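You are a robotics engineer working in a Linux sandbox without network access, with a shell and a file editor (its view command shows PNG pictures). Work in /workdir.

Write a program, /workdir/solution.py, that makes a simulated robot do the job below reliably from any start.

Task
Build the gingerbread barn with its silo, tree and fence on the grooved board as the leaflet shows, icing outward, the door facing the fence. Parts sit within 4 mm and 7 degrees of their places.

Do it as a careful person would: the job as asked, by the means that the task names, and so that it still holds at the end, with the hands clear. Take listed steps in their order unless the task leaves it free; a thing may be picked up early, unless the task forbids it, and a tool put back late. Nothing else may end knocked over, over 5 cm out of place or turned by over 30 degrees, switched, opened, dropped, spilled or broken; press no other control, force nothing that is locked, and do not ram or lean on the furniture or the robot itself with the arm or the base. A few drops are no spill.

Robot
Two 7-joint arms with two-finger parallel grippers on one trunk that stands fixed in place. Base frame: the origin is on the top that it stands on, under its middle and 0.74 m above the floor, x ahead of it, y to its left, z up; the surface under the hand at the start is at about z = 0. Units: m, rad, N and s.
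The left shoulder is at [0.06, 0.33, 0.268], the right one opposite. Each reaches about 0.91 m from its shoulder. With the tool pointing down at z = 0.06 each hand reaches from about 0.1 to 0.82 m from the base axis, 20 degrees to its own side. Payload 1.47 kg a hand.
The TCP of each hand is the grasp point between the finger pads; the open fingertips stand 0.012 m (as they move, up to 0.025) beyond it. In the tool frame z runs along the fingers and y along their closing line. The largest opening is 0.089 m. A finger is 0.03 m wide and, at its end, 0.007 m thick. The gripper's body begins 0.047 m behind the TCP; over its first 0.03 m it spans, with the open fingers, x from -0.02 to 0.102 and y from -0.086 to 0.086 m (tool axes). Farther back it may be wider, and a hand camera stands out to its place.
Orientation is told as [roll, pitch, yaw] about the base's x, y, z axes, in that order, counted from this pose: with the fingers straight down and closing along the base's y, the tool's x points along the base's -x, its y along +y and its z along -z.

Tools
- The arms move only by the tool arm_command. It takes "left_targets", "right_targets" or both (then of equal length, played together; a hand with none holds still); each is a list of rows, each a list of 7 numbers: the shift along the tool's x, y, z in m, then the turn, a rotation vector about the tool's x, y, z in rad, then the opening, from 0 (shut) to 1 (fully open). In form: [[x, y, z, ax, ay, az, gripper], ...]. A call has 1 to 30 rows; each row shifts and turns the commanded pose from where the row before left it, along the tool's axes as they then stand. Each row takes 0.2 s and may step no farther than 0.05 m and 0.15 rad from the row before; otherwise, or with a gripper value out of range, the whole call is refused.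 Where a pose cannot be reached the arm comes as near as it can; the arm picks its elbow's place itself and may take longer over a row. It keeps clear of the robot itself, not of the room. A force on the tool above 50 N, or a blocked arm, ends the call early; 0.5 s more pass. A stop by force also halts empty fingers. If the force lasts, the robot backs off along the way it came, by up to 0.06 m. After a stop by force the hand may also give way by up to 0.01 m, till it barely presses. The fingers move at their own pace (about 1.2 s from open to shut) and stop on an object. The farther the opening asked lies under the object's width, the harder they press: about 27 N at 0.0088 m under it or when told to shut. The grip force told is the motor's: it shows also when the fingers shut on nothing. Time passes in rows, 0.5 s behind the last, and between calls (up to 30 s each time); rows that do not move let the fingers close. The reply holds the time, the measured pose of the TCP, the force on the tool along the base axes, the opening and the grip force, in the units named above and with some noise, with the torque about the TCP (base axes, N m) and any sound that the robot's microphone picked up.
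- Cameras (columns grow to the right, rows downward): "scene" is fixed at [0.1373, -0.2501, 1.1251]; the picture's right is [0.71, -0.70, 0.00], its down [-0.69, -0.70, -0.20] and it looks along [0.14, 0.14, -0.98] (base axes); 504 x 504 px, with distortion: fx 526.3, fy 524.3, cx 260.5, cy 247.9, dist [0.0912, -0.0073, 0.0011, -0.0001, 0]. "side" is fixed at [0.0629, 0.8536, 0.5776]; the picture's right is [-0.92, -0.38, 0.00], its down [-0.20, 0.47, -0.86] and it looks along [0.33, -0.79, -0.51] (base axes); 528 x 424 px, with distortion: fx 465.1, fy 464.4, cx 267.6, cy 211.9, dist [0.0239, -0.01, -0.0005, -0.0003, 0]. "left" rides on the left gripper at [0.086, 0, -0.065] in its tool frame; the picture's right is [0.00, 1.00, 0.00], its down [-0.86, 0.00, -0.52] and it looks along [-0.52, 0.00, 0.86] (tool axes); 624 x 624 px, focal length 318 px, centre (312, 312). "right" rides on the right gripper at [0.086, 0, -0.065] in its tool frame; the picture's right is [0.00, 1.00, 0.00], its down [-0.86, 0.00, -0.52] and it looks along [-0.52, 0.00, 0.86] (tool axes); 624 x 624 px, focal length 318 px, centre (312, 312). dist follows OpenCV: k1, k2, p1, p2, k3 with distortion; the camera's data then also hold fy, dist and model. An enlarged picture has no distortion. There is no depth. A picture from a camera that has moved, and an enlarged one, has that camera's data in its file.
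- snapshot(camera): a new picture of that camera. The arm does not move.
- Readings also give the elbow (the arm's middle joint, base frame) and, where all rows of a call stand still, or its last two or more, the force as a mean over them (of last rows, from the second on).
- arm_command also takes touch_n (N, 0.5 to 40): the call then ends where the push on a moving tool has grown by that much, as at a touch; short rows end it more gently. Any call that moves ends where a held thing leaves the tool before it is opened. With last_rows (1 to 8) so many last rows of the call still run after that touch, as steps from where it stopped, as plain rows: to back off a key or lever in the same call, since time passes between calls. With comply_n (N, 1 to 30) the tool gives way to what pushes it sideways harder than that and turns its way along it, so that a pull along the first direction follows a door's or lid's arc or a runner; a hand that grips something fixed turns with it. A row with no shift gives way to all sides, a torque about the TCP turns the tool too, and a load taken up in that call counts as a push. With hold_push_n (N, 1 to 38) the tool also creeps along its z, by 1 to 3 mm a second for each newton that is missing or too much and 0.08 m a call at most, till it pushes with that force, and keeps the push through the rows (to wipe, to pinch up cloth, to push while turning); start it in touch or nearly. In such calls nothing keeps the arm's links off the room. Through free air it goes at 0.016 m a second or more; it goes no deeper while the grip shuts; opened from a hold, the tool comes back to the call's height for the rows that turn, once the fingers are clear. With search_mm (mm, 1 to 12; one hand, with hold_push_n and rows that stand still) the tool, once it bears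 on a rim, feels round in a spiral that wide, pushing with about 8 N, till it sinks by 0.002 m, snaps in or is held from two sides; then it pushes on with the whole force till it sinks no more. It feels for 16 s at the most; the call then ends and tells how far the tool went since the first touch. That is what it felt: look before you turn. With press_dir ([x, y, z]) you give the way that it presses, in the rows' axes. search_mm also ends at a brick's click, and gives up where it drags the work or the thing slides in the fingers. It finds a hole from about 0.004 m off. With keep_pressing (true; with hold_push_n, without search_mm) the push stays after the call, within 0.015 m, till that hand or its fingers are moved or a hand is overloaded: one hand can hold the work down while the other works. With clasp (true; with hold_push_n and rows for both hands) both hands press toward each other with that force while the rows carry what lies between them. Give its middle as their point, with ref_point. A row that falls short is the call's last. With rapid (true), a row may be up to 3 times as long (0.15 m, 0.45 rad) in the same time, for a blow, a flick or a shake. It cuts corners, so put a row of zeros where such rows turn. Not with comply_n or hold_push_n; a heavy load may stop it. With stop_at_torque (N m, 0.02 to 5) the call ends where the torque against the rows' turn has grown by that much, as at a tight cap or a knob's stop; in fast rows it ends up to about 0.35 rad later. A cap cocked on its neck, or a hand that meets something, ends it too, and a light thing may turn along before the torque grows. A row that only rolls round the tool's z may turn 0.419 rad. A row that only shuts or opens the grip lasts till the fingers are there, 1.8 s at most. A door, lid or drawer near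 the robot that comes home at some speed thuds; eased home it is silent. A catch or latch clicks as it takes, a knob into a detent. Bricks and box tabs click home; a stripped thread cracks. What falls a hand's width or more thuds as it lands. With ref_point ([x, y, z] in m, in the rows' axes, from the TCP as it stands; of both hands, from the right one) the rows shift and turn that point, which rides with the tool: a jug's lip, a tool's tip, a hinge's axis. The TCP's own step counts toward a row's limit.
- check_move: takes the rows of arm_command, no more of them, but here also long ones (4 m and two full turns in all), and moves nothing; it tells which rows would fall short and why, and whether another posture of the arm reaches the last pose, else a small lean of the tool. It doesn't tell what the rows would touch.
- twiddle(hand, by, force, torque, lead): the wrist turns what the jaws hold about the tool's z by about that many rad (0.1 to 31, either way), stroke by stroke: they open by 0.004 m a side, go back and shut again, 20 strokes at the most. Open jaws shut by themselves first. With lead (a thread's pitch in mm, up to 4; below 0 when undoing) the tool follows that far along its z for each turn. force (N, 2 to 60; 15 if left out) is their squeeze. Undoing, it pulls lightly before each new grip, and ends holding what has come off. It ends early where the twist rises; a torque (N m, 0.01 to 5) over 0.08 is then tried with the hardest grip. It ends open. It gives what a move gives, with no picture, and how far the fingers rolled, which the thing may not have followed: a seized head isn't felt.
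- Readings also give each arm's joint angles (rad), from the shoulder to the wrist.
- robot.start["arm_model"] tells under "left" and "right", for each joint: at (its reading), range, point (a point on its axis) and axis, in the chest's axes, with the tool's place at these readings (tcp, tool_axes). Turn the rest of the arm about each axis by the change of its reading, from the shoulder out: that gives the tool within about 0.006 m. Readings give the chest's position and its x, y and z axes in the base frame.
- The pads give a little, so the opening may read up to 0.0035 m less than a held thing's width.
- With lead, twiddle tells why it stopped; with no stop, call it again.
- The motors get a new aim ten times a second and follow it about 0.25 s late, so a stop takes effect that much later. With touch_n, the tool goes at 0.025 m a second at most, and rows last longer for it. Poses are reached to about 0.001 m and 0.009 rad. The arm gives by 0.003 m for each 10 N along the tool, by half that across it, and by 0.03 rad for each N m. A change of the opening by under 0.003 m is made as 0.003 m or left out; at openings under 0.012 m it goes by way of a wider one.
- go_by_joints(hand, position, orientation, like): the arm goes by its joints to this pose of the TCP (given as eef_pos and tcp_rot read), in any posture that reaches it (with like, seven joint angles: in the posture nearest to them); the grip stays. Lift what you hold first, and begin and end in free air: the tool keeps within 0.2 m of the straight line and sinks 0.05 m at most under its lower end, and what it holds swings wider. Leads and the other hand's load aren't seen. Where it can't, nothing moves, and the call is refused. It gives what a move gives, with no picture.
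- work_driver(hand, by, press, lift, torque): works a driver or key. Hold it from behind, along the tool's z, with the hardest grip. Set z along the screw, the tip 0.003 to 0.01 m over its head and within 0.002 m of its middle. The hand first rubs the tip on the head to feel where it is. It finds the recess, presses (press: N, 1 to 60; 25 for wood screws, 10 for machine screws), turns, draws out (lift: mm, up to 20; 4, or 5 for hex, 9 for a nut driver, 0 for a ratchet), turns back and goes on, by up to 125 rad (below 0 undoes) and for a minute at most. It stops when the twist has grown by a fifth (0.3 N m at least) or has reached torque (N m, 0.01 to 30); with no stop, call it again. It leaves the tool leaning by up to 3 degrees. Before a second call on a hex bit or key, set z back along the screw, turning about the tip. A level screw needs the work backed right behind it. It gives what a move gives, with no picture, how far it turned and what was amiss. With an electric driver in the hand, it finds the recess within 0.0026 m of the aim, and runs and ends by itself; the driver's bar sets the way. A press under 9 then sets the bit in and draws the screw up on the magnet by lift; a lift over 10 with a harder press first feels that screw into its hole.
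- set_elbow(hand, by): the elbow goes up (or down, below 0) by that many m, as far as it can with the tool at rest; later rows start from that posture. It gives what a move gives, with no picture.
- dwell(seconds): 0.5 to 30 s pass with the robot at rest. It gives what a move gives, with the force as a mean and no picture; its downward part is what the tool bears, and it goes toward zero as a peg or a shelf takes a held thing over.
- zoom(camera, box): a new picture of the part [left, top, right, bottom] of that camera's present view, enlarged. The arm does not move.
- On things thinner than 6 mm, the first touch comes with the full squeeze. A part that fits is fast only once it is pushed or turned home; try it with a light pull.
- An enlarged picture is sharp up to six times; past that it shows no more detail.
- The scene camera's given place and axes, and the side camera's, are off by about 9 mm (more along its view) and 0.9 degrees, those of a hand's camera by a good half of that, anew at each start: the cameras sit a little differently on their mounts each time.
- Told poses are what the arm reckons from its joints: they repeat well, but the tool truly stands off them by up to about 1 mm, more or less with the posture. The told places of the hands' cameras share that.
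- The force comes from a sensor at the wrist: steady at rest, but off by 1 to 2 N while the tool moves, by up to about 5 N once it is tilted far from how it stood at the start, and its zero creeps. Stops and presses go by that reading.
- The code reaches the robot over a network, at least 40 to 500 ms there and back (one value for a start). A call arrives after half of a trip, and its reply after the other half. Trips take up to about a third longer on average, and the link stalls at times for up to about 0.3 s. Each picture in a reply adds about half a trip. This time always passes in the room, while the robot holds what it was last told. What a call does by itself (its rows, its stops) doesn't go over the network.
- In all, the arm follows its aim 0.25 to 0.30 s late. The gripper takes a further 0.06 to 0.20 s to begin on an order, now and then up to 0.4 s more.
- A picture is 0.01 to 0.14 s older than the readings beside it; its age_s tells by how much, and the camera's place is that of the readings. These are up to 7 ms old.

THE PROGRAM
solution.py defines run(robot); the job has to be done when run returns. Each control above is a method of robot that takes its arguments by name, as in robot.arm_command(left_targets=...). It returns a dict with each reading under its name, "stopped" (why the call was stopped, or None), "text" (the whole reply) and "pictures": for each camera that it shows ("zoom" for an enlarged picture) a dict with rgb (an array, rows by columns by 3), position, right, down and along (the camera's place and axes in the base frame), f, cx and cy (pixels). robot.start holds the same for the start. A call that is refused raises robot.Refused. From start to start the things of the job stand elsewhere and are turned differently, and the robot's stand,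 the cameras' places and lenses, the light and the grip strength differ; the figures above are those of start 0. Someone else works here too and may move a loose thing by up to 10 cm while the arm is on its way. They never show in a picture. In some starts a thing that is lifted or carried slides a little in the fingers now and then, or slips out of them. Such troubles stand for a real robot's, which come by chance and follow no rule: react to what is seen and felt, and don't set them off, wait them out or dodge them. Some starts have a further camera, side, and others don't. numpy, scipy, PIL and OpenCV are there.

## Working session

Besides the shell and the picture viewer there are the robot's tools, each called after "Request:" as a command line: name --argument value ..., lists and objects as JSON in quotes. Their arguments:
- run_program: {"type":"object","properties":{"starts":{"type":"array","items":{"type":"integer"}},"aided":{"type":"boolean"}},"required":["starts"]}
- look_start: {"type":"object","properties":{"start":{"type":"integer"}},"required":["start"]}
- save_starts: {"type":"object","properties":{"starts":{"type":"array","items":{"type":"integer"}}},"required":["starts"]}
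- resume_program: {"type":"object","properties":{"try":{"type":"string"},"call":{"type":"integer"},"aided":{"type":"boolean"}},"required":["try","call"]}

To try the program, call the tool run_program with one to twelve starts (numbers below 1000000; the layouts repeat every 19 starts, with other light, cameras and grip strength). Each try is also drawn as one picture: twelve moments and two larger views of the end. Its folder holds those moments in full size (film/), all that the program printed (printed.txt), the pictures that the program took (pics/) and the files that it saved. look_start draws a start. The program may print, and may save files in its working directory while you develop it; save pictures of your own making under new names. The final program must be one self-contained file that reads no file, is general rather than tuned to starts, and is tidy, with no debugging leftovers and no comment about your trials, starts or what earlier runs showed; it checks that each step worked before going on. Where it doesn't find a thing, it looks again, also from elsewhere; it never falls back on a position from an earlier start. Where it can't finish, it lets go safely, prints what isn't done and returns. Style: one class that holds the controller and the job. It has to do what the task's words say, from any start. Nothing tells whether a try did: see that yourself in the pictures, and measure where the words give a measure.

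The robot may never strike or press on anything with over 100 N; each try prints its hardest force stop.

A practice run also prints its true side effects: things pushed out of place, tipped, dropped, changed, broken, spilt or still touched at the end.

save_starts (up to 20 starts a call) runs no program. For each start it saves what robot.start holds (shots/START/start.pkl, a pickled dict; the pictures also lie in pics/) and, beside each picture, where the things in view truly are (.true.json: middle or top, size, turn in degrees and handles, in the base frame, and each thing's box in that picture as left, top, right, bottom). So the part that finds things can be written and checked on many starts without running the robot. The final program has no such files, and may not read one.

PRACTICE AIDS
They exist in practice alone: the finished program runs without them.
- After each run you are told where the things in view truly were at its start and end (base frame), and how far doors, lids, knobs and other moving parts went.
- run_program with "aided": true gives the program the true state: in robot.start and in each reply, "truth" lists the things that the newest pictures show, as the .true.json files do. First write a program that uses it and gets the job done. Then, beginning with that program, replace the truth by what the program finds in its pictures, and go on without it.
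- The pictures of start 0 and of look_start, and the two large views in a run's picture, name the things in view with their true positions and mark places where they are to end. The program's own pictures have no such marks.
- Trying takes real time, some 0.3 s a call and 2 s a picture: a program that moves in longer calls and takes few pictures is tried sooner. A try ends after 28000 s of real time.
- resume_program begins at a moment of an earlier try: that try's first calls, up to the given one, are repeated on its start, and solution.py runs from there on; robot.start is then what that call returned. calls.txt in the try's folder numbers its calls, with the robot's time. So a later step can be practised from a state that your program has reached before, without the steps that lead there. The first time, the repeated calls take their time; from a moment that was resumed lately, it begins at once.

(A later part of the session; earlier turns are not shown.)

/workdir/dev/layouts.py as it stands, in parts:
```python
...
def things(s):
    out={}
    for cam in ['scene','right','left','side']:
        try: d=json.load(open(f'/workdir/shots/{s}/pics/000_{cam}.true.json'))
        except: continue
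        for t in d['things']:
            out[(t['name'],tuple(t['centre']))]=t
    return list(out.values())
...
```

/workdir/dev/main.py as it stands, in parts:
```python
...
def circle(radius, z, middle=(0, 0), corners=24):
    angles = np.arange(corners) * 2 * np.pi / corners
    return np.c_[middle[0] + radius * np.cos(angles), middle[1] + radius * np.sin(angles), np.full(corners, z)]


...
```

```bash
cd /workdir && sed -n 400,790p dev/main.py
```

```text
            points = points - shape.bevel * rounding[:, None] * across
        points, across, rays = apply(pose, points), across @ pose[:3, :3].T, rays @ pose[:3, :3].T
        pixels = self.project(view, points)
        shown &= ((pixels > 3) & (pixels < view.size - 4)).all(1)
        screens = [(t.shape, t.pose) for t in self.things if t is not thing and t.pose is not None]
        for screen, place in screens + ([(view.fingers, view.tool)] if view.hand else []):
            sight = apply(place, screen.middle) - points
            near = shown & (norm(np.cross(sight, rays), axis=1) < screen.radius + 0.003)
            if near.any():
                behind = 0.3 * (screen.paint == shape.paint)
                for side in (-1e-3, 1e-3):
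                    probe = points[near] + side * across[near] - behind * rays[near]
                    shown[near] &= ~blocked(screen, apply(inv(place), probe), apply(inv(place), view.pose[:3, 3]))
        chosen = chosen[shown]
        return shape.paints[chosen], points[shown], across[shown], shape.along[chosen] @ pose[:3, :3].T

    def measure(self, view, thing, pose, reach):
        """For each outline point: place, outward direction, offset of the edge seen there, and trust in it."""
        paints, points, across, along = self.outline(view, thing, pose)
        if len(points) == 0:
            return points, across, np.zeros(0), np.zeros(0)
        pixels = self.project(view, points)
        tangent = unit(self.project(view, points + 1e-4 * along) - pixels)
        normal = tangent[:, ::-1] * (-1, 1)
        scale = ((self.project(view, points + 1e-4 * across) - pixels) * normal).sum(1) / 1e-4
        normal, scale = normal * np.sign(scale)[:, None], np.maximum(np.abs(scale), 1)
        half = int(np.clip(reach * np.median(scale), 3, 90)) + 4
        steps = np.arange(-half, half + 1)
        line = pixels[:, None] + steps[None, :, None] * normal[:, None]
        grids = [(line + k * tangent[:, None]).astype(np.float32) for k in (-1.5, 0, 1.5)]

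        def profile(image):
            return sum(cv2.remap(image, g, None, cv2.INTER_LINEAR, borderMode=cv2.BORDER_REPLICATE) for g in grids) / 3

        colours = profile(view.rgb)
        slope = norm(colours[:, 4:-2] - colours[:, 2:-4], axis=2)
        likeness = sum(profile(view.maps[p]) * (paints == p)[:, None] for p in set(paints))
        drop = np.clip(likeness[:, :-6] - likeness[:, 6:], 0, 1)
        crest = np.zeros(slope.shape, bool)
        crest[:, 1:-1] = (slope[:, 1:-1] >= slope[:, :-2]) & (slope[:, 1:-1] > slope[:, 2:])
        merit = crest * np.sqrt(slope * drop) * np.exp(-0.5 * (steps[3:-3] / np.maximum(reach * scale, 2)[:, None]) ** 2)
        row, best = np.arange(len(points)), np.clip(merit.argmax(1), 1, slope.shape[1] - 2)
        before, top, after = slope[row, best - 1], slope[row, best], slope[row, best + 1]
        fine = np.clip(0.5 * (before - after) / np.minimum(before - 2 * top + after, -1e-6), -1, 1)
        trust = crest[row, best] * ramp(drop[row, best], 0.05, 0.3) * ramp(top, 4, 20)
        return points, across, (steps[3:-3][best] + fine) / scale, trust

    @staticmethod
    def levers(points, across, pose):
        """How far each edge point goes outward as a frame shifts along and turns about its own axes."""
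        return np.c_[across @ pose[:3, :3], np.cross(points - pose[:3, 3], across) @ pose[:3, :3]]

    @staticmethod
    def solve(levers, offsets, trust, reach, spread, so_far):
        """The robust least-squares step, held toward the first guess as tightly as the spread says."""
        step, hold = np.zeros(len(spread)), np.asarray(spread, float) ** -2
        for _ in range(8):
            weights = trust / (1 + ((offsets - levers @ step) / (0.4 * reach)) ** 2) ** 2 / 5e-4 ** 2
            step = np.linalg.solve(levers.T @ (levers * weights[:, None]) + np.diag(hold),
                                   levers.T @ (weights * offsets) - hold * so_far)
        return step

    def fit(self, views, thing, pose, spread, reach=0.006, pivot=None):
        """Fits the thing's outline to the pictures; gives its pose and the share of the outline that agrees."""
        pivot = frame(pose[:3, 3]) if pivot is None else pivot
        inside, total = inv(pivot) @ pose, np.zeros(6)
        for span in np.geomspace(max(reach, 0.002), 0.001, 7):
            now = pivot @ frame(total[:3], total[3:])
            found = [self.measure(view, thing, now @ inside, span) for view in views]
            points, across, offsets, trust = (np.concatenate(column) for column in zip(*found))
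            levers = self.levers(points, across, now)
            step = self.solve(levers, offsets, trust, span, spread, total)
            total += step
        slack = max(6e-4, 0.8 * norm(pose[:3, 3] - views[0].pose[:3, 3]) / views[0].f)
        agree = (trust > 0.3) & (np.abs(offsets - levers @ step) < slack)
        return pivot @ frame(total[:3], total[3:]) @ inside, agree.sum() / max(len(agree), 25)

    def aim_camera(self, hand, target, eye, yaw, pitch=0.0):
        """The tool pose that puts the camera at the eye."""
        pose = frame(turn=yaw * UP) @ frame(turn=(0, pitch, 0)) @ TOOL_DOWN
        pose[:3, 3] = eye - pose[:3, :3] @ self.mount[hand][:3, 3]
        return pose

    def calibrate(self, hand):
        """Finds how the camera sits on the hand, from pictures of the board from all round."""
        self.make_room(hand)
        board, views = self.board, []
        middle = board.pose[:3, 3]
        base = self.azimuth(hand, board.pose)
        plan = [(40, 15, 0.30, 0), (100, -25, 0.34, -20), (160, 25, 0.29, 0), (205, -25, 0.36, 10),
                (260, 25, 0.33, -20), (320, -20, 0.29, 0)]
        for wrist, aside, height, pitch in plan if self.wrist(hand) < np.pi else plan[::-1]:
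            for shift, lean in ((aside, pitch), (-aside, pitch), (aside, 0), (-aside, 0), (0, 15)):
                yaw = base + wrist * DEG
                offset = height * np.array([-np.tan((12 - lean) * DEG), np.tan(shift * DEG), 1])
                goal = self.aim_camera(hand, middle, middle + apply(frame(turn=yaw * UP), offset), yaw, lean * DEG)
                way = self.way_to(hand, goal)
                if norm(goal[:2, 3] - self.shoulder[hand]) > 0.16 and self.can_reach(hand, way):
                    self.move(hand, way)
                    views.append(self.look(hand, apply(board.pose, board.shape.corners), 0.025))
                    break
        if len(views) < 3:
            raise Trouble(f"the {hand} camera cannot get round the board")
        self.adjust_mount(hand, views)

    def adjust_mount(self, hand, views):
        """Fits the camera's mount and the board's pose to all the pictures together."""
        board = self.board
        first_pose, first_mount, total = frame(-board.pose[2, 3] * UP) @ board.pose, self.mount[hand], np.zeros(12)
        spread = [0.02, 0.02, 0.0003, 1e-4, 1e-4, 0.1] + [0.006] * 3 + [0.012] * 3
        for span in np.geomspace(0.016, 0.001, 14):
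            pose, levers, offsets, trusts = first_pose @ frame(total[:3], total[3:6]), [], [], []
            for view in views:
                view.pose = view.tool @ first_mount @ frame(total[6:9], total[9:])
                points, across, offset, trust = self.measure(view, board, pose, span)
                levers.append(np.c_[self.levers(points, across, pose), -self.levers(points, across, view.pose)])
                offsets.append(offset)
                trusts.append(trust)
            offsets, trusts = np.concatenate(offsets), np.concatenate(trusts)
            total += self.solve(np.vstack(levers), offsets, 0.2 * trusts, span, spread, total)
        agreement = np.mean((trusts > 0.3) & (np.abs(offsets) < 6e-4))
        self.note("calibrated", hand, len(views), agreement, total)
        if agreement < 0.5:
            raise Trouble(f"the {hand} camera's pictures of the board do not agree")
        self.mount[hand], self.table[hand] = first_mount @ frame(total[6:9], total[9:]), total[2]
        self.shift(board, first_pose @ frame(total[:3], total[3:6]))

    def note(self, *words):
        pass

    # ------------------------------------------------------------------ the kit

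    def add(self, name, kind, pose, base=None):
        thing = SimpleNamespace(name=name, kind=kind, shape=self.shapes[kind], pose=pose, base=base,
                                held=None, seat=None)
        self.things.append(thing)
        return thing

    def shift(self, thing, pose):
        """Gives a thing a new pose; what stands on it goes along."""
        for other in self.things:
            if other.base is thing and other.pose is not None:
                other.pose = pose @ inv(thing.pose) @ other.pose
        thing.pose = pose

    def corners(self, thing):
        return apply(thing.pose, thing.shape.corners)

    def refine(self, views, thing, reach=0.006, lean=0.002):
        """Fits a thing that stands on something level; keeps the pose if the outline agrees."""
        level = spot(*thing.pose[:2, 3] / MM, self.table[views[0].hand] / MM, heading(thing.pose))
        start, lean = (level, 1e-4) if thing is self.board else (thing.pose, lean)
        pose, support = self.fit(views, thing, start, [0.01, 0.01, 0.0003, lean, lean, 0.1], reach)
        self.note("refine", thing.name, support, (pose[:3, 3] - thing.pose[:3, 3]), turn_of(pose @ inv(thing.pose)))
        found = support > (0.4 if thing is self.board else 0.6)
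        if found:
            self.shift(thing, pose)
        return found

    def grasps(self, kind):
        """Ways to hold a kind of part: the tool in the part's frame, width, opening to come in with, and cost."""
        all_round = range(0, 360, 30)
        tips, width, squeeze, spare, yaws, leans = {
            "gable": (62, 7, 3.2, 15, (0, 180), (20,)),
            "wall": (32, 7, 3.2, 15, (0, 180), (20,)),
            "tree": (42, 7, 3.2, 15, (0, 180), (20,)),
            "fence": (17, 68, 4.6, 14, (90, 270), (12, 25)),
            "roof": (8.7, 20, 3.8, 16, all_round, (15, 28)),
            "stick": (-4, 12, 4, 14, (90, 270), ()),
            "silo": (54, 38, 4.2, 16, all_round, (15, 30)),
            "dome": (7.8, 40, 5, 16, all_round, (15, 28)),
        }[kind]
        return [SimpleNamespace(width=width, squeeze=squeeze, opening=width + spare, cost=abs(lean) / 20,
                                pose=spot(z=tips + 0.1 * abs(lean), yaw=yaw * DEG, pitch=lean * DEG)
                                @ spot(-9.5 * np.sign(lean), z=fingertip(width)) @ TOOL_DOWN)
                for yaw in yaws for lean in (0, *leans, *np.negative(leans))]

    def seats(self, part):
        """Where the part may go, in the board's frame: pose, way out, and depth of the guided stretch."""
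        def seat(pose, depth, turns=(0,), out=UP, lead=0 * UP):
            return [SimpleNamespace(pose=pose @ spot(yaw=turn * DEG), depth=depth * MM, out=out, lead=lead)
                    for turn in turns]

        def built(kind):
            return [inv(self.board.pose) @ t.pose for t in self.things if t.kind == kind and t.seat and t is not part]

        x, y = BARN
        if part.kind == "gable":
            side = 1 if part.name == "window gable" else -1
            return seat(spot(x, y + side * (GABLE_OFFSET + 0.1), FLOOR, (1 + side) * 90 * DEG), 12)
        if part.kind == "fence":
            return seat(spot(*FENCE_PLACE, FLOOR), 12, (0, 180))
        if part.kind == "tree":
            return seat(spot(*TREE_PLACE, FLOOR), 12, (0, 180))
        if part.kind == "silo":
            return seat(spot(*SILO_PLACE, FLOOR), 12, range(0, 360, 30))
        if part.kind == "dome":
            top = apply(built("silo")[0], (0, 0, 0.086)) / MM
            return seat(spot(top[0], top[1], FLOOR + 86 - 6.8), 7, range(0, 360, 30))
        gables = built("gable")
        ridge = np.mean([apply(pose, (0, 0, 0.06)) for pose in gables], axis=0) / MM
        if part.kind == "stick":
            return seat(spot(ridge[0], y, FLOOR + PEAK + 6.2), 8, (0, 180))
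        free = [s for s in (-1, 1) if all(s * (pose[0, 3] - x * MM) < 0 for pose in built(part.kind))]
        if part.kind == "wall":
            return [s for side in free for s in seat(spot(x + side * WALL_OFFSET, ridge[1], FLOOR, side * 90 * DEG), 62)]
        slopes = [spot(ridge[0], y, FLOOR + PEAK, (1 - side) * 90 * DEG, PITCH) @ spot(35.6) for side in free]
        return [s for pose in slopes for s in seat(pose, 7, (0, 180), pose[:3, 2], -0.002 * pose[:3, 0])]

    # ------------------------------------------------------------------ planning

    def clearance(self, tool, opening, part):
        """The least room between the hand at this pose and the table or any known thing but the part."""
        hand = self.hand_model(opening)
        skin = apply(tool, hand.skin)
        least = skin[:, 2].min()
        for thing in self.things:
            if thing is not part and thing.pose is not None:
                local = apply(inv(thing.pose), skin)
                near = norm(local - thing.shape.middle, axis=1) < thing.shape.radius + 0.03
                if near.any():
                    edges = apply(inv(tool) @ thing.pose, thing.shape.points[::3])
                    least = min(least, gap(thing.shape, local[near]).min(), gap(hand, edges).min())
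        return least

    def strain(self, hand, tool):
        """A rough cost for how awkward a pose is for an arm."""
        wrist_place = apply(tool, (0, 0, -0.247))[:2]
        radius = norm(wrist_place - self.shoulder[hand])
        other = norm(wrist_place - self.shoulder[HANDS[1 - HANDS.index(hand)]])
        turn = abs(wrap(heading(tool) - self.azimuth(hand, tool)))
        return (3 * ramp(radius, 0.26, 0.2) + 3 * ramp(radius, 0.55, 0.8) + 2 * ramp(other, 0.24, 0.14)
                + 1.5 * ramp(turn, 0.6, 0) + 6 * (1 + tool[2, 2]) + 100 * (not 0.19 < radius < 0.82))

    def hover(self, goal, seat):
        return frame(self.board.pose[:3, :3] @ seat.out * (seat.depth + 0.016)) @ goal

    def plan(self, part):
        """Chooses the hand, grasp and seat with the most room that the arm can get to."""
        options, cramped = [], {}
        seats = self.seats(part)
        for grasp in self.grasps(part.kind):
            take = part.pose @ grasp.pose
            room = self.clearance(take, grasp.opening, part)
            for seat in seats if room > 0.001 else []:
                put = self.board.pose @ seat.pose @ grasp.pose
                key = tuple(np.round(put, 3).ravel())
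                if key not in cramped:
                    cramped[key] = self.clearance(put, grasp.width + 8, part)
                if cramped[key] < (-0.004 if part.kind == "stick" else 0.0):
                    continue
                cost = grasp.cost + 3 * ramp(room, 0.012, 0) + 3 * ramp(cramped[key], 0.012, 0)
                for hand in HANDS:
                    wrists = [(heading(p) - self.azimuth(hand, p)) % (2 * np.pi) for p in (take, put)]
                    effort = self.strain(hand, take) + self.strain(hand, put) + 0.15 * abs(wrists[1] - wrists[0])
                    options.append(SimpleNamespace(cost=cost + effort, hand=hand, grasp=grasp, seat=seat,
                                                   take=take, put=put, room=(room, cramped[key])))
        options = sorted((o for o in options if o.cost < 50), key=lambda o: o.cost)
        for hand in dict.fromkeys(o.hand for o in options):
            self.make_room(hand)
            for tried, option in enumerate([o for o in options if o.hand == hand][:12]):
                there, wrist = self.route(hand, self.tool(hand), option.take, self.wrist(hand))
                cargo = apply(inv(option.grasp.pose), part.shape.corners)
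                onward, _ = self.route(hand, option.take, self.hover(option.put, option.seat), wrist, cargo)
                if self.can_reach(hand, there + onward + [option.put]):
                    self.note("plan", part.name, hand, tried, option.cost, option.room)
                    return option
        raise Trouble(f"no hand can take the {part.name} to its place")

    # ------------------------------------------------------------------ handling

    def pick(self, hand, part, grasp):
        """Looks at the part from just above it, grips it and makes sure that it is held."""
        self.grip[hand] = grasp.opening * MM / FULL_OPENING
        take = part.pose @ grasp.pose
        back = fingertip(grasp.opening) + 45 - apply(inv(grasp.pose), part.shape.corners)[:, 2].min() / MM
        self.travel(hand, take @ spot(z=-back))
        if not self.refine([self.look(hand, self.corners(part))], part):
            raise Trouble(f"the {part.name} is not where it was")
        take = part.pose @ grasp.pose
        self.move(hand, [take @ spot(z=35 - back)])
        self.move(hand, [take], 0.005, touch_n=6)
        held = inv(self.tool(hand)) @ part.pose
        self.set_opening(hand, grasp.width + 0.3)
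        self.set_opening(hand, grasp.width - grasp.squeeze)
        self.note("gripped", part.name, self.opening(hand), self.readings[hand + "_grasp_force"],
                  self.readings[hand + "_contact_force"])
        if abs(self.opening(hand) - grasp.width) > 3 or self.readings[hand + "_grasp_force"] < 2:
            raise Trouble(f"the fingers missed the {part.name}")
        part.held, part.base, part.seat, part.pose = held, None, None, None
        self.load[hand] = part
        self.move(hand, [frame(0.02 * UP) @ self.tool(hand)], 0.01)

    def look_at_load(self, hand):
        """Measures how the part lies in the fingers."""
        part = self.load[hand]
        tool = self.tool(hand)
        view = self.look(hand, apply(tool, self.cargo(hand)), 0.008)
        give = {"roof": 0.0065, "silo": 0.005, "fence": 0.005}.get(part.kind, 0) * self.readings[hand + "_grasp_force"]
        squashed = np.diag([1, 1 - give, 1, 1])
        pose, support = self.fit([view], part, view.tool @ squashed @ part.held, [0.002, 0.0007, 0.002, 0.01, 0.04, 0.01], 0.003,
                                 view.tool @ spot(z=12))
        held = inv(view.tool @ squashed) @ pose
        self.note("in hand", part.name, support, held[:3, 3] - part.held[:3, 3], turn_of(held @ inv(part.held)))
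        if support > 0.6:
            part.held = held
        part.pose = view.tool @ part.held

    def look_at_board(self, hand):
        if not self.refine([self.look(hand, self.corners(self.board))], self.board, 0.004):
            raise Trouble("the board is not where it was")

    def place(self, hand, seat):
        """Lines the held part up over its seat and lowers it till it bears on the bottom."""
        part = self.load[hand]

        def goal():
            return self.board.pose @ seat.pose @ inv(part.held)

        def level_goal(height, aside=(0, 0)):
            """The tool as it is turned now, with the part's foot that high over the seat."""
            pose = self.tool(hand)
            foot = apply(self.board.pose @ seat.pose, (*aside, 0)) + lead * (height > 0.0025)
            pose[:3, 3] += foot + height * out - (pose @ part.held)[:3, 3]
            return pose

        out, lead = self.board.pose[:3, :3] @ seat.out, self.board.pose[:3, :3] @ seat.lead
        self.travel(hand, self.hover(goal(), seat))
        grid = [(i + j / 2, j * 0.87) for i in range(-3, 4) for j in range(-3, 4)]
        grid = np.array(sorted(grid, key=lambda p: np.hypot(p[0], 1.2 * p[1]))[:19]) * 1.1 * MM
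        for tried, aside in enumerate(grid):
            if tried % 3 == 0:
                self.look_at_load(hand)
                self.look_at_board(hand)
                if abs(turn_of(goal() @ inv(self.tool(hand)))[2]) > 0.003:
                    self.move(hand, [self.hover(goal(), seat) @ frame(turn=(0.03, 0, 0)), self.hover(goal(), seat)])
            self.move(hand, [level_goal(seat.depth + 0.005, aside)])
            stops = [(seat.depth + 0.002, 0.002), (seat.depth - 0.004, 0.0006), (0.016, 0.003), (0.0015, 0.001), (-0.004, 0.001)]
            rows, last = [], self.tool(hand)
            for height, step in stops if seat.depth > 0.03 else stops[:2] + stops[3:]:
                rows += self.rows(hand, [level_goal(height, aside)], step, start=last)
                last = level_goal(height, aside)
            stopped = self.send(hand, rows, touch_n=2)
            height = (self.tool(hand)[:3, 3] - level_goal(0)[:3, 3]) @ out
            self.note("lowered", part.name, tried, bool(stopped), height * 1000, aside,
                      (self.tool(hand)[:3, 3] - level_goal(0)[:3, 3]) @ (self.board.pose @ seat.pose)[:3, :3])
            if height < 0.0035:
                part.pose, part.base, part.seat = self.board.pose @ seat.pose, self.board, seat
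                return
            self.move(hand, [frame(out * (seat.depth + 0.012 - height)) @ self.tool(hand)])
        raise Trouble(f"the {part.name} does not go in")

    def release(self, hand, grasp, seat):
        out = self.board.pose[:3, :3] @ seat.out
        self.set_opening(hand, grasp.width + 8)
        self.load[hand] = None
        self.move(hand, [frame(out * 0.07) @ self.tool(hand)], 0.015)

    def inspect(self, hand, part):
        """Measures a part in its seat; gives how far it is off, in m and rad."""
        view = self.look(hand, np.vstack([self.corners(part), apply(part.pose, [(0, 0, -0.02)])]), 0.02)
        self.refine([view], self.board, 0.002)
        pose, support = self.fit([view], part, part.pose, [0.001, 0.001, 0.0005, 0.02, 0.02, 0.02], 0.004)
        error = inv(self.board.pose @ part.seat.pose) @ pose
        self.note("inspect", part.name, support, error[:3, 3], turn_of(error))
        if support > 0.5:
            part.pose = pose

    def install(self, part):
        option = self.plan(part)
        self.pick(option.hand, part, option.grasp)
        self.place(option.hand, option.seat)
        self.release(option.hand, option.grasp, option.seat)
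        self.inspect(option.hand, part)

    def build(self):
        self.survey()
        for hand in HANDS:
            self.calibrate(hand)
        for name in ("window gable", "door gable", "wall", "roof", "stick", "silo", "dome", "fence", "tree"):
            for part in [t for t in self.things if t.name == name]:
                self.install(part)
        for hand in HANDS:
            self.park(hand)


def run(robot):
    BarnBuilder(robot).build()
```

```bash
cd /workdir && cat dev/debug.py dev/mk.sh dev/p.sh dev/replay.py dev/show.py dev/kin.py; cat dev/kin2.txt | head -50; ls runs shots/0 shots/0/pics
```

```text
import pickle, time, traceback
np.set_printoptions(precision=2, suppress=True, linewidth=200)
KINDS = {"grooved cake board": "board", "door gable": "gable", "window gable": "gable", "gingerbread wall": "wall", "gingerbread roof": "roof",
         "peppermint stick": "stick", "gingerbread silo": "silo", "candy dome": "dome", "gingerbread tree": "tree", "gingerbread fence": "fence", "biscuit rest": "rack", "candy rest": "rest"}


class Spy:
    def __init__(self, robot):
        self.r = robot; self.start = robot.start; self.Refused = robot.Refused; self.n = 0; self.truth = {}; self.seen = []; self.last = None
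    def __getattr__(self, name):
        def call(**kw):
            self.n += 1
            r = getattr(self.r, name)(**kw)
            if r.get("pictures"): self.last = list(r["pictures"].values())[0]; self.seen = r.get("truth") or []
            extra = [l for l in r["text"].split("\n") if not l.startswith(("left_", "right_", "chest", "t:")) and "allow a turn" not in l and "every row" not in l and "times; it has" not in l and l.strip() and "as much as was asked" not in l]
            if extra and name not in ("snapshot", "zoom") and not (name == "check_move" and QUIET): print(f"   [{self.n} {name}]", " | ".join(extra)[:170])
            return r
        return call
QUIET = False


class Debug(BarnBuilder):
    def note(self, *words):
        def f(w):
            if isinstance(w, (float, np.floating)): return f"{w:.4g}"
            if isinstance(w, np.ndarray): return str(w * 1000)
            if isinstance(w, tuple): return str(np.array(w) * 1000)
            return str(w)
        print(f"[{self.robot.n} t={self.readings['t']}]", *map(f, words))
    def send(self, hand, rows, **o):
        before = self.readings[hand + "_grasp_force"], self.opening(hand)
        r = super().send(hand, rows, **o)
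        now = self.readings[hand + "_grasp_force"], self.opening(hand)
        if self.load[hand] is not None and rows[-1][6] == getattr(self, "_g", None) and (abs(now[0] - before[0]) > 1.5 or abs(now[1] - before[1]) > 0.9): print(f"[{self.robot.n}] GRIP CHANGED", before, now)
        self._g = rows[-1][6]
        return r
    def look(self, hand, *a, **k):
        v = super().look(hand, *a, **k)
        state = [(t.name, t.kind, t.pose, t.held, bool(t.seat)) for t in self.things]
        pickle.dump(dict(pic={k: x for k, x in self.robot.last.items() if k != "rgb"}, pose=v.pose, tool=v.tool, hand=hand, opening=self.opening(hand), things=state, truth=self.robot.seen,
                         load=[i for i, t in enumerate(self.things) if t is self.load[hand]], n=self.robot.n), open(f"view{self.robot.n:04d}.pkl", "wb"))
        p = self.load[hand]
        if p is not None and self.robot.seen:
            mine = apply(v.tool @ p.held, p.shape.middle)
            c = [t for t in self.robot.seen if KINDS.get(t["name"]) == p.kind]
            if c:
                t = min(c, key=lambda t: norm(t["centre"] - mine))
                print("      truth-in-hand", (t["centre"] - mine) @ v.tool[:3, :3] * 1000, "yaw", round(wrap(t["yaw"] * DEG - heading(v.tool @ p.held)) / DEG, 1), "tilt", t["tilt"], "open", round(self.opening(hand), 1))
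        return v


class Aided(Debug):
    def survey(self):
        truth = {(t["name"], tuple(t["centre"])): t for t in self.robot.start["truth"]}
        for h in HANDS: self.park(h)
        for cam in ("scene", "side"):
            for t in self.robot.snapshot(camera=cam)["truth"]: truth[(t["name"], tuple(t["centre"]))] = t
        for t in truth.values():
            kind = KINDS.get(t["name"])
            if not kind:
                (a, b, c), (x, y, z) = np.array(t["size"]) / MM, np.array(t["centre"]) / MM
                if "leaflet" in t["name"]: solid = [[(s * a / 2, u, w) for u, w in ((-b / 2, 0), (b / 2, 0), (b / 2, c))] for s in (-1, 1)]
                else: solid = [circle(a / 2, 0), circle(a / 2, c)]
                self.shapes[t["name"]] = make_shape([solid], "other", spacing=6)
                self.add(t["name"], t["name"], spot(x, y, 0, t["yaw"] * DEG))
                continue
            x, y, z = np.array(t["centre"]) / MM
            z = 20 if kind == "stick" else t["foot_top_z"][0] / MM
            yaw = t["yaw"] + (90 if kind == "rest" else 0)
            self.add(t["name"] if kind == "gable" else kind, kind, spot(x, y, z, yaw * DEG))
        self.board = [t for t in self.things if t.kind == "board"][0]
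        for t in list(self.things):
            if t.kind == "stick" and not any(u.kind == "rest" for u in self.things): self.add("rest", "rest", t.pose @ spot(z=-20))
        print(sorted(t.name for t in self.things))


def run(robot, cls=None):
    spy = Spy(robot)
    try:
        (cls or MODE)(spy).build()
    except Exception:
        traceback.print_exc(file=__import__("sys").stdout)
    print("cpu", time.process_time())


class Resumed(Aided):
    """Goes on from a state that an earlier run saved at the start of an install."""
    def __init__(self, robot):
        state = pickle.load(open(RESUME, "rb"))
        now = robot.start; robot.start = state.pop("start")
        super().__init__(robot)
        self.__dict__.update(state); self.readings.update(now)
    def survey(self): pass
    def calibrate(self, hand): pass


def _install(self, part, inner=BarnBuilder.install):
    if part.seat: return
    state = {k: v for k, v in self.__dict__.items() if k not in ("robot", "hand_shapes")}
    state["start"] = self.robot.start
    pickle.dump(state, open(f"state{self.robot.n:04d}_{part.name.replace(' ', '_')}.pkl", "wb"))
    for attempt in range(3):
        try:
            return inner(self, part)
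        except Trouble as e:
            print("TROUBLE", e, {h: (self.opening(h), self.readings[h + "_grasp_force"]) for h in HANDS})
            truth = {}
            for cam in ("scene", "left", "right"):
                for t in self.robot.snapshot(camera=cam).get("truth", []): truth[(t["name"], tuple(t["centre"]))] = t
            moved = False
            for t in truth.values():
                mine = [u for u in self.things if u.kind == KINDS.get(t["name"]) and u.pose is not None]
                if not mine: continue
                u = min(mine, key=lambda u: norm(apply(u.pose, u.shape.middle) - t["centre"]))
                d = t["centre"] - apply(u.pose, u.shape.middle)
                if norm(d) > 0.005:
                    print("  MOVED", t["name"], d * 1000, t["centre"], "yaw", t["yaw"], "was", round(heading(u.pose) / DEG), "tilt", t["tilt"])
                    if not u.seat:
                        moved = True
                        u.pose = spot(t["centre"][0] / MM, t["centre"][1] / MM, u.pose[2, 3] / MM, (t["yaw"] + (90 if u.kind == "rest" else 0)) * DEG)
            if any(self.load.values()) or not moved: raise
Debug.install = _install
#!/bin/bash
# mk.sh MODE [extra file]
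cd /workdir; cat dev/main.py dev/debug.py $2 > solution.py; echo "MODE = $1" >> solution.py; python3 -m py_compile solution.py
#!/bin/bash
# p.sh RUN [grep pattern]
sed 's/  */ /g' /workdir/runs/$1*/printed.txt | cut -c1-170 | grep -E "${2:-.}"
"""Offline replay of the views of a run."""
import sys,glob,json,pickle,numpy as np,cv2
sys.path.insert(0,'/workdir/dev')
from main import *
np.set_printoptions(precision=2,suppress=True,linewidth=200)
class Fake:
    def __init__(s,start=0): s.start=pickle.load(open(f'/workdir/shots/{start}/start.pkl','rb'))
def builder(start=0): return BarnBuilder(Fake(start))
def index(run):
    out={}
    for f in sorted(glob.glob(f'{run}/pics/*.json')):
        if 'true' in f: continue
        j=json.load(open(f)); out.setdefault((tuple(j['position']),tuple(j['along']),round(j['f'],1),round(j['cx'],1),j.get('age_s')),f[:-5]+'.png')
    return out
_idx={}
def load(b,run,n):
    d=pickle.load(open(f'{run}/view{n:04d}.pkl','rb'))
    if run not in _idx: _idx[run]=index(run)
    p=d['pic']; f=_idx[run][(tuple(p['position']),tuple(p['along']),round(p['f'],1),round(p['cx'],1),p.get('age_s'))]
    p=dict(p); p['rgb']=cv2.imread(f)[:,:,::-1].copy()
    v=b.make_view(p,d['pose']); v.hand,v.tool=d['hand'],d['tool']
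    if d['hand']: v.fingers=b.hand_model(d['opening'])
    b.things=[]
    for name,kind,pose,held,seat in d['things']:
        if kind not in b.shapes: kind='dome'; pose=None
        t=b.add(name,kind,pose); t.held=held
        if kind=='board': b.board=t
    v.d=d; v.file=f; v.raw=p['rgb']
    return v
def views(run): return [int(f[-8:-4]) for f in sorted(glob.glob(f'{run}/view*.pkl'))]
def draw(b,v,thing,pose,im=None,reach=0.002,up=2):
    if im is None: im=cv2.resize(v.raw[:,:,::-1],None,fx=up,fy=up,interpolation=cv2.INTER_CUBIC)
    pts,ac,off,tr=b.measure(v,thing,pose,reach)
    for p,q,t in zip(b.project(v,pts),b.project(v,pts+ac*off[:,None]),tr):
        cv2.circle(im,tuple(((p+0.5)*up-0.5).round().astype(int).tolist()),1,(0,255,0),-1)
        if t>0.3: cv2.circle(im,tuple(((q+0.5)*up-0.5).round().astype(int).tolist()),1,(255,0,255),-1)
    return im
import sys; sys.path.insert(0,'/workdir/dev')
from replay import *
from mont import mont
run=sys.argv[1]; b=builder(); ims=[]
overlay='-n' not in sys.argv
for n in [int(a) for a in sys.argv[2:] if a!='-n']:
    v=load(b,run,n); im=cv2.resize(v.raw[:,:,::-1],None,fx=1.25,fy=1.25,interpolation=cv2.INTER_CUBIC)
    for t in b.things:
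        P=t.pose
        if any(b.things[i] is t for i in (v.d['load'] or [])): P=v.tool@t.held
        if P is not None and overlay: draw(b,v,t,P,im,up=1.25)
    cv2.putText(im,str(n),(5,25),0,0.8,(255,255,0),2); ims.append(im)
mont(ims,'/tmp/m.png',2 if len(ims)<=4 else 3,None if len(ims)<=4 else 560)
import numpy as np, pickle
from scipy.spatial.transform import Rotation as Rot
def rodr(a,t):
    K=np.array([[0,-a[2],a[1]],[a[2],0,-a[0]],[-a[1],a[0],0]]); return np.eye(3)+np.sin(t)*K+(1-np.cos(t))*K@K
def fk(m,q,chest):
    R=np.eye(3);t=np.zeros(3);pts=[];axs=[]
    for i in range(7):
        a=np.array(m['axis'][i]);a/=np.linalg.norm(a);p=np.array(m['point'][i])
        pts.append(R@p+t+chest);axs.append(R@a)
        Q=rodr(a,q[i]-m['at'][i]); t=t+R@(p-Q@p); R=R@Q
    return R@np.array(m['tcp'])+t+chest,R@np.array(m['tool_axes']).T,np.array(pts),np.array(axs)
if __name__=='__main__':
    np.set_printoptions(precision=4,suppress=True)
    for s in (0,2,11):
        d=pickle.load(open(f'/workdir/shots/{s}/start.pkl','rb'))
        for h in('left','right'):
            p,R,pts,ax=fk(d['arm_model'][h],np.zeros(7),np.array(d['chest position']))
            print(s,h,d[h+'_joint angles'],p,R.ravel()); 
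            if s==0: print(np.c_[pts,ax])
    def linkage(self, hand, angles):
        """The tool's pose at these joint angles, with a point on each joint's axis and the axes."""
        model = self.robot.start["arm_model"][hand]
        pose, points, axes = frame(self.robot.start["chest position"]), [], []
        for point, axis, turn in zip(np.array(model["point"]), np.array(model["axis"]), angles - model["at"]):
            points.append(apply(pose, point))
            axes.append(pose[:3, :3] @ axis)
            link = frame(turn=turn * axis)
            link[:3, 3] = point - link[:3, :3] @ point
            pose = pose @ link
        tool = frame(model["tcp"])
        tool[:3, :3] = np.transpose(model["tool_axes"])
        return pose @ tool, np.array(points), np.array(axes)

    def joints_for(self, hand, pose, angles):
        """Joint angles near the given ones that reach the pose well inside their ranges, or None."""
        low, high = np.transpose(self.robot.start["arm_model"][hand]["range"]) + [[0.06], [-0.06]]
        for _ in range(40):
            tool, points, axes = self.linkage(hand, angles)
            miss = np.r_[pose[:3, 3] - tool[:3, 3], 0.3 * turn_of(pose @ inv(tool))]
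            if norm(miss) < 0.001:
                return angles
            levers = np.c_[np.cross(axes, tool[:3, 3] - points), 0.3 * axes].T
            for _ in range(2):
                step = levers.T @ np.linalg.solve(levers @ levers.T + 5e-4 * np.eye(6), miss)
                levers = levers * ~((angles <= low) & (step < 0) | (angles >= high) & (step > 0))
            angles = np.clip(angles + step / max(1, 2 * np.abs(step).max()), low, high)
        return None

runs:
002_start1
003_start0
004_start0
005_start0
006_start0
007_start0
008_start0
009_start0
010_start0
011_start0
012_start0
013_start0
014_start0
015_start0
016_start0
017_start0
018_start0
019_start0
020_start0
021_start0
022_start1
022_start2
022_start3
022_start4
022_start5
022_start6
023_start0
024_start0

shots/0:
pics
start.pkl

shots/0/pics:
000_left.json
000_left.png
000_left.true.json
000_right.json
000_right.png
000_right.true.json
000_scene.json
000_scene.png
000_scene.true.json
000_side.json
000_side.png
000_side.true.json
```

View /workdir/start0/pics/000_scene.png

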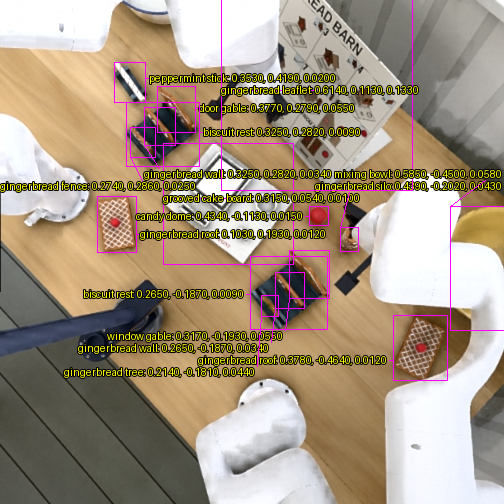

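```bash
cd /workdir && ls runs/021_start0 | head -30; cat dev/layouts.py; python3 dev/layouts.py 2>&1 | head -60; cat shots/0/pics/000_scene.true.json | head -c 1500
```

```text
calls.txt
film
film.png
pics
printed.txt
solution.py
state0000_stick.pkl
state0023_silo.pkl
state0056_dome.pkl
state0075_fence.pkl
state0098_tree.pkl
view0006.pkl
view0015.pkl
view0016.pkl
view0023.pkl
view0027.pkl
view0036.pkl
view0037.pkl
view0041.pkl
view0045.pkl
view0049.pkl
view0056.pkl
view0059.pkl
view0068.pkl
view0069.pkl
view0075.pkl
view0080.pkl
view0090.pkl
view0091.pkl
view0098.pkl
import json,glob,pickle,sys
def things(s):
    out={}
    for cam in ['scene','right','left','side']:
        try: d=json.load(open(f'/workdir/shots/{s}/pics/000_{cam}.true.json'))
        except: continue
        for t in d['things']:
            out[(t['name'],tuple(t['centre']))]=t
    return list(out.values())
if __name__=='__main__':
  for s in range(19):
    d=pickle.load(open(f'/workdir/shots/{s}/start.pkl','rb'))
    print('==',s,list(d['pictures']),d['left_eef_pos'],d['right_eef_pos'],d['chest position'], d['pictures']['scene']['position'], d['pictures']['left']['f'],d['pictures']['right']['f'])
    for t in sorted(things(s),key=lambda t:t['name']):
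        print('   ',t['name'].replace('gingerbread ','g'),t['centre'],t['size'],t['yaw'],t['tilt'] or '', {k:v for k,v in t.items() if k not in('name','centre','size','yaw','tilt','box','foot_top_z')} or '')
== 0 ['scene', 'right', 'left', 'side'] [0.452, 0.0994, 0.2411] [0.3839, -0.2587, 0.2934] [-0.0, -0.0001, 0.2681] [ 0.1373 -0.2501  1.1251] 317.8 317.8
    biscuit rest [0.265, -0.187, 0.009] [0.1, 0.136, 0.018] -96.0  
    biscuit rest [0.325, 0.282, 0.009] [0.1, 0.136, 0.018] -94.0  
    candy dome [0.434, -0.113, 0.015] [0.04, 0.04, 0.03] -171.0  
    door gable [0.377, 0.279, 0.055] [0.126, 0.007, 0.098] -94.0  
    gfence [0.274, 0.286, 0.025] [0.068, 0.007, 0.038] -94.0  
    gleaflet [0.614, 0.113, 0.133] [0.42, 0.193, 0.265] -96.0  
    groof [0.103, 0.193, 0.012] [0.069, 0.118, 0.024] -34.0  
    groof [0.378, -0.464, 0.012] [0.069, 0.118, 0.024] -71.0  
    gsilo [0.439, -0.202, 0.043] [0.038, 0.038, 0.086] -44.0  
    gtree [0.214, -0.181, 0.044] [0.054, 0.007, 0.076] -96.0  
    gwall [0.325, 0.282, 0.034] [0.086, 0.007, 0.056] -94.0  
    gwall [0.265, -0.187, 0.034] [0.086, 0.007, 0.056] -96.0  
    grooved cake board [0.315, 0.054, 0.01] [0.23, 0.184, 0.02] -83.0  
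    mixing bowl [0.585, -0.45, 0.058] [0.246, 0.24, 0.116] -90.0  
    peppermint stick [0.353, 0.419, 0.02] [0.012, 0.012, 0.112] 170.0 90 
    window gable [0.317, -0.193, 0.055] [0.126, 0.007, 0.098] -96.0  
== 1 ['scene', 'right', 'left', 'side'] [0.3652, 0.2841, 0.3101] [0.3902, -0.0338, 0.3231] [-0.0001, 0.0, 0.2681] [0.17   0.0525 1.102 ] 317.8 317.8
    biscuit rest [0.344, 0.355, 0.009] [0.1, 0.136, 0.018] -100.0  
    biscuit rest [0.371, -0.059, 0.009] [0.1, 0.136, 0.018] -114.0  
    candy dome [0.21, -0.274, 0.015] [0.04, 0.04, 0.03] 164.0  
    candy rest [0.485, 0.44, 0.01] [0.08, 0.036, 0.019] -84.0  
    door gable [0.395, 0.346, 0.055] [0.126, 0.007, 0.098] -100.0  
    gfence [0.293, 0.365, 0.025] [0.068, 0.007, 0.038] -100.0  
    gleaflet [0.585, 0.146, 0.133] [0.42, 0.193, 0.265] -92.0  
    groof [0.198, 0.504, 0.012] [0.069, 0.118, 0.024] -140.0  
    groof [0.133, -0.126, 0.012] [0.069, 0.118, 0.024] -164.0  
    gsilo [0.392, -0.193, 0.043] [0.038, 0.038, 0.086] 122.0  
    gtree [0.323, -0.038, 0.044] [0.054, 0.007, 0.076] -114.0  
    gwall [0.344, 0.355, 0.034] [0.086, 0.007, 0.056] -100.0  
    gwall [0.371, -0.059, 0.034] [0.086, 0.007, 0.056] -114.0  
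    grooved cake board [0.203, 0.157, 0.01] [0.23, 0.184, 0.02] 86.0  
    peppermint stick [0.485, 0.44, 0.02] [0.012, 0.012, 0.112] -174.0 90 
    window gable [0.418, -0.079, 0.055] [0.126, 0.007, 0.098] -114.0  
== 2 ['scene', 'right', 'left', 'side'] [0.3859, -0.0634, 0.289] [0.0691, -0.7303, 0.2891] [-0.0001, 0.0001, 0.268] [ 0.4148 -0.2229  1.101 ] 317.8 317.8
    biscuit rest [0.298, -0.075, 0.009] [0.1, 0.136, 0.018] -87.0  
    biscuit rest [0.224, -0.506, 0.009] [0.1, 0.136, 0.018] -79.0  
    candy dome [0.231, -0.684, 0.015] [0.04, 0.04, 0.03] 15.0  
    candy rest [0.241, 0.062, 0.01] [0.08, 0.036, 0.019] -87.0  
    door gable [0.35, -0.072, 0.055] [0.126, 0.007, 0.098] -87.0  
    gfence [0.246, -0.077, 0.025] [0.068, 0.007, 0.038] -87.0  
    gleaflet [0.508, -0.23, 0.133] [0.42, 0.193, 0.265] -91.0  
    groof [0.428, 0.073, 0.012] [0.069, 0.118, 0.024] -89.0  
    groof [-0.007, -0.501, 0.012] [0.069, 0.118, 0.024] -162.0  
    gsilo [-0.036, -0.274, 0.043] [0.038, 0.038, 0.086] -50.0  
    gtree [0.172, -0.516, 0.044] [0.054, 0.007, 0.076] -79.0  
    gwall [0.298, -0.075, 0.034] [0.086, 0.007, 0.056] -87.0  
    gwall [0.224, -0.506, 0.034] [0.086, 0.007, 0.056] -79.0  
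    grooved cake board [0.228, -0.262, 0.01] [0.23, 0.184, 0.02] 92.0  
    peppermint stick [0.241, 0.062, 0.02] [0.012, 0.012, 0.112] -177.0 90 
    window gable [0.275, -0.496, 0.055] [0.126, 0.007, 0.098] -79.0  
== 3 ['scene', 'right', 'left', 'side'] [0.3799, 0.2633, 0.3475] [0.3881, -0.0534, 0.338] [-0.0002, 0.0002, 0.2681] [-0.1185  0.0046  1.0292] 317.8 317.8
    biscuit rest [0.302, -0.08, 0.009] [0.1, 0.136, 0.018] -89.0  
    biscuit rest [0.245, 0.345, 0.009] [0.1, 0.136, 0.018] -106.0  
    candy dome [0.439, -0.029, 0.015] [0.04, 0.04, 0.03] 162.0  
    candy rest [0.475, 0.401, 0.01] [0.08, 0.036, 0.019] -100.0  
    door gable [0.295, 0.33, 0.055] [0.126, 0.007, 0.098] -106.0  
    gfence [0.195, 0.359, 0.025] [0.068, 0.007, 0.038] -106.0  
    gleaflet [0.589, 0.08, 0.133] [0.42, 0.193, 0.265] -92.0  
    groof [0.18, 0.495, 0.012] [0.069, 0.118, 0.024] -68.0  
{"time_s": 0.0, "things": [{"name": "grooved cake board", "centre": [0.315, 0.054, 0.01], "size": [0.23, 0.184, 0.02], "yaw": -83.0, "tilt": 0, "foot_top_z": [0.0, 0.02], "box": [163, 143, 293, 264]}, {"name": "door gable", "centre": [0.377, 0.279, 0.055], "size": [0.126, 0.007, 0.098], "yaw": -94.0, "tilt": 0, "foot_top_z": [0.006, 0.104], "box": [157, 86, 195, 132]}, {"name": "window gable", "centre": [0.317, -0.193, 0.055], "size": [0.126, 0.007, 0.098], "yaw": -96.0, "tilt": 0, "foot_top_z": [0.006, 0.104], "box": [289, 250, 329, 298]}, {"name": "gingerbread wall", "centre": [0.325, 0.282, 0.034], "size": [0.086, 0.007, 0.056], "yaw": -94.0, "tilt": 0, "foot_top_z": [0.006, 0.062], "box": [144, 107, 175, 145]}, {"name": "gingerbread roof", "centre": [0.103, 0.193, 0.012], "size": [0.069, 0.118, 0.024], "yaw": -34.0, "tilt": 0, "foot_top_z": [0.0, 0.025], "box": [97, 196, 136, 252]}, {"name":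 "gingerbread wall", "centre": [0.265, -0.187, 0.034], "size": [0.086, 0.007, 0.056], "yaw": -96.0, "tilt": 0, "foot_top_z": [0.006, 0.062], "box": [275, 272, 304, 308]}, {"name": "gingerbread roof", "centre": [0.378, -0.464, 0.012], "size": [0.069, 0.118, 0.024], "yaw": -71.0, "tilt": 0, "foot_top_z": [0.0, 0.025], "box": [393, 315, 447, 380]}, {"name": "peppermint stick", "centre": [0.353, 0.419, 0.02], "size": [0.012, 0.012, 0.112], "yaw": 170.0, "tilt": 90, "foot_top_z": [0.014, 0.026], "box": [114, 62, 145, 102]}, {"name": "gingerbread silo", "centre": [0.439, -0.202, 0.043], "siz
```

```bash
cd /workdir && cat > dev/drawlay.py <<'E'
import sys; sys.path.insert(0,'/workdir/dev')
from layouts import things
import numpy as np, cv2
S=250
ims=[]
for s in range(19):
    im=np.full((260,400,3),255,np.uint8)
    P=lambda x,y:(int(200-y*S),int(200-x*S))
    for y in (0.33,-0.33): cv2.circle(im,P(0.06,y),int(0.063*S),(100,100,100),-1); cv2.circle(im,P(0.06,y),int(0.215*S),(200,200,200),1)
    cv2.circle(im,P(-0.1,0),4,(0,0,0),-1)
    for t in things(s):
        a,b=t['size'][:2]; yaw=np.radians(t['yaw'])
        if 'stick' in t['name']: b=0.112
        R=np.array([[np.cos(yaw),-np.sin(yaw)],[np.sin(yaw),np.cos(yaw)]])
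        pts=[np.array(t['centre'][:2])+R@(u*a/2,v*b/2) for u,v in((1,1),(1,-1),(-1,-1),(-1,1))]
        col={'grooved':(0,0,0),'biscuit':(255,0,0),'candy d':(0,0,255),'candy r':(255,0,0),'pepperm':(255,0,255)}.get(t['name'][:7],(0,100,200))
        if 'silo' in t['name']: col=(0,160,0)
        if t['size'][0]>0.2 and t['size'][2]>0.03: col=(150,150,150)
        cv2.polylines(im,[np.array([P(*p) for p in pts])],True,col,1)
        if 'grooved' in t['name']:
            c=np.array(t['centre'][:2])
            cv2.circle(im,P(*(c+R@(0.074,0.046))),4,(0,160,0),-1)
            cv2.polylines(im,[np.array([P(*(c+R@(-0.038+u*0.045,0.024+v*0.05))) for u,v in((1,1),(1,-1),(-1,-1),(-1,1))])],True,(0,100,200),1)
    cv2.putText(im,str(s),(5,20),0,0.7,(0,0,0),2); cv2.rectangle(im,(0,0),(399,259),(0,0,0),1)
    ims.append(im)
ims.append(np.zeros_like(ims[0]))
cv2.imwrite('/tmp/m.png',np.vstack([np.hstack(ims[i:i+4]) for i in range(0,20,4)]))
E
python3 dev/drawlay.py
```

```text
(no output)
```

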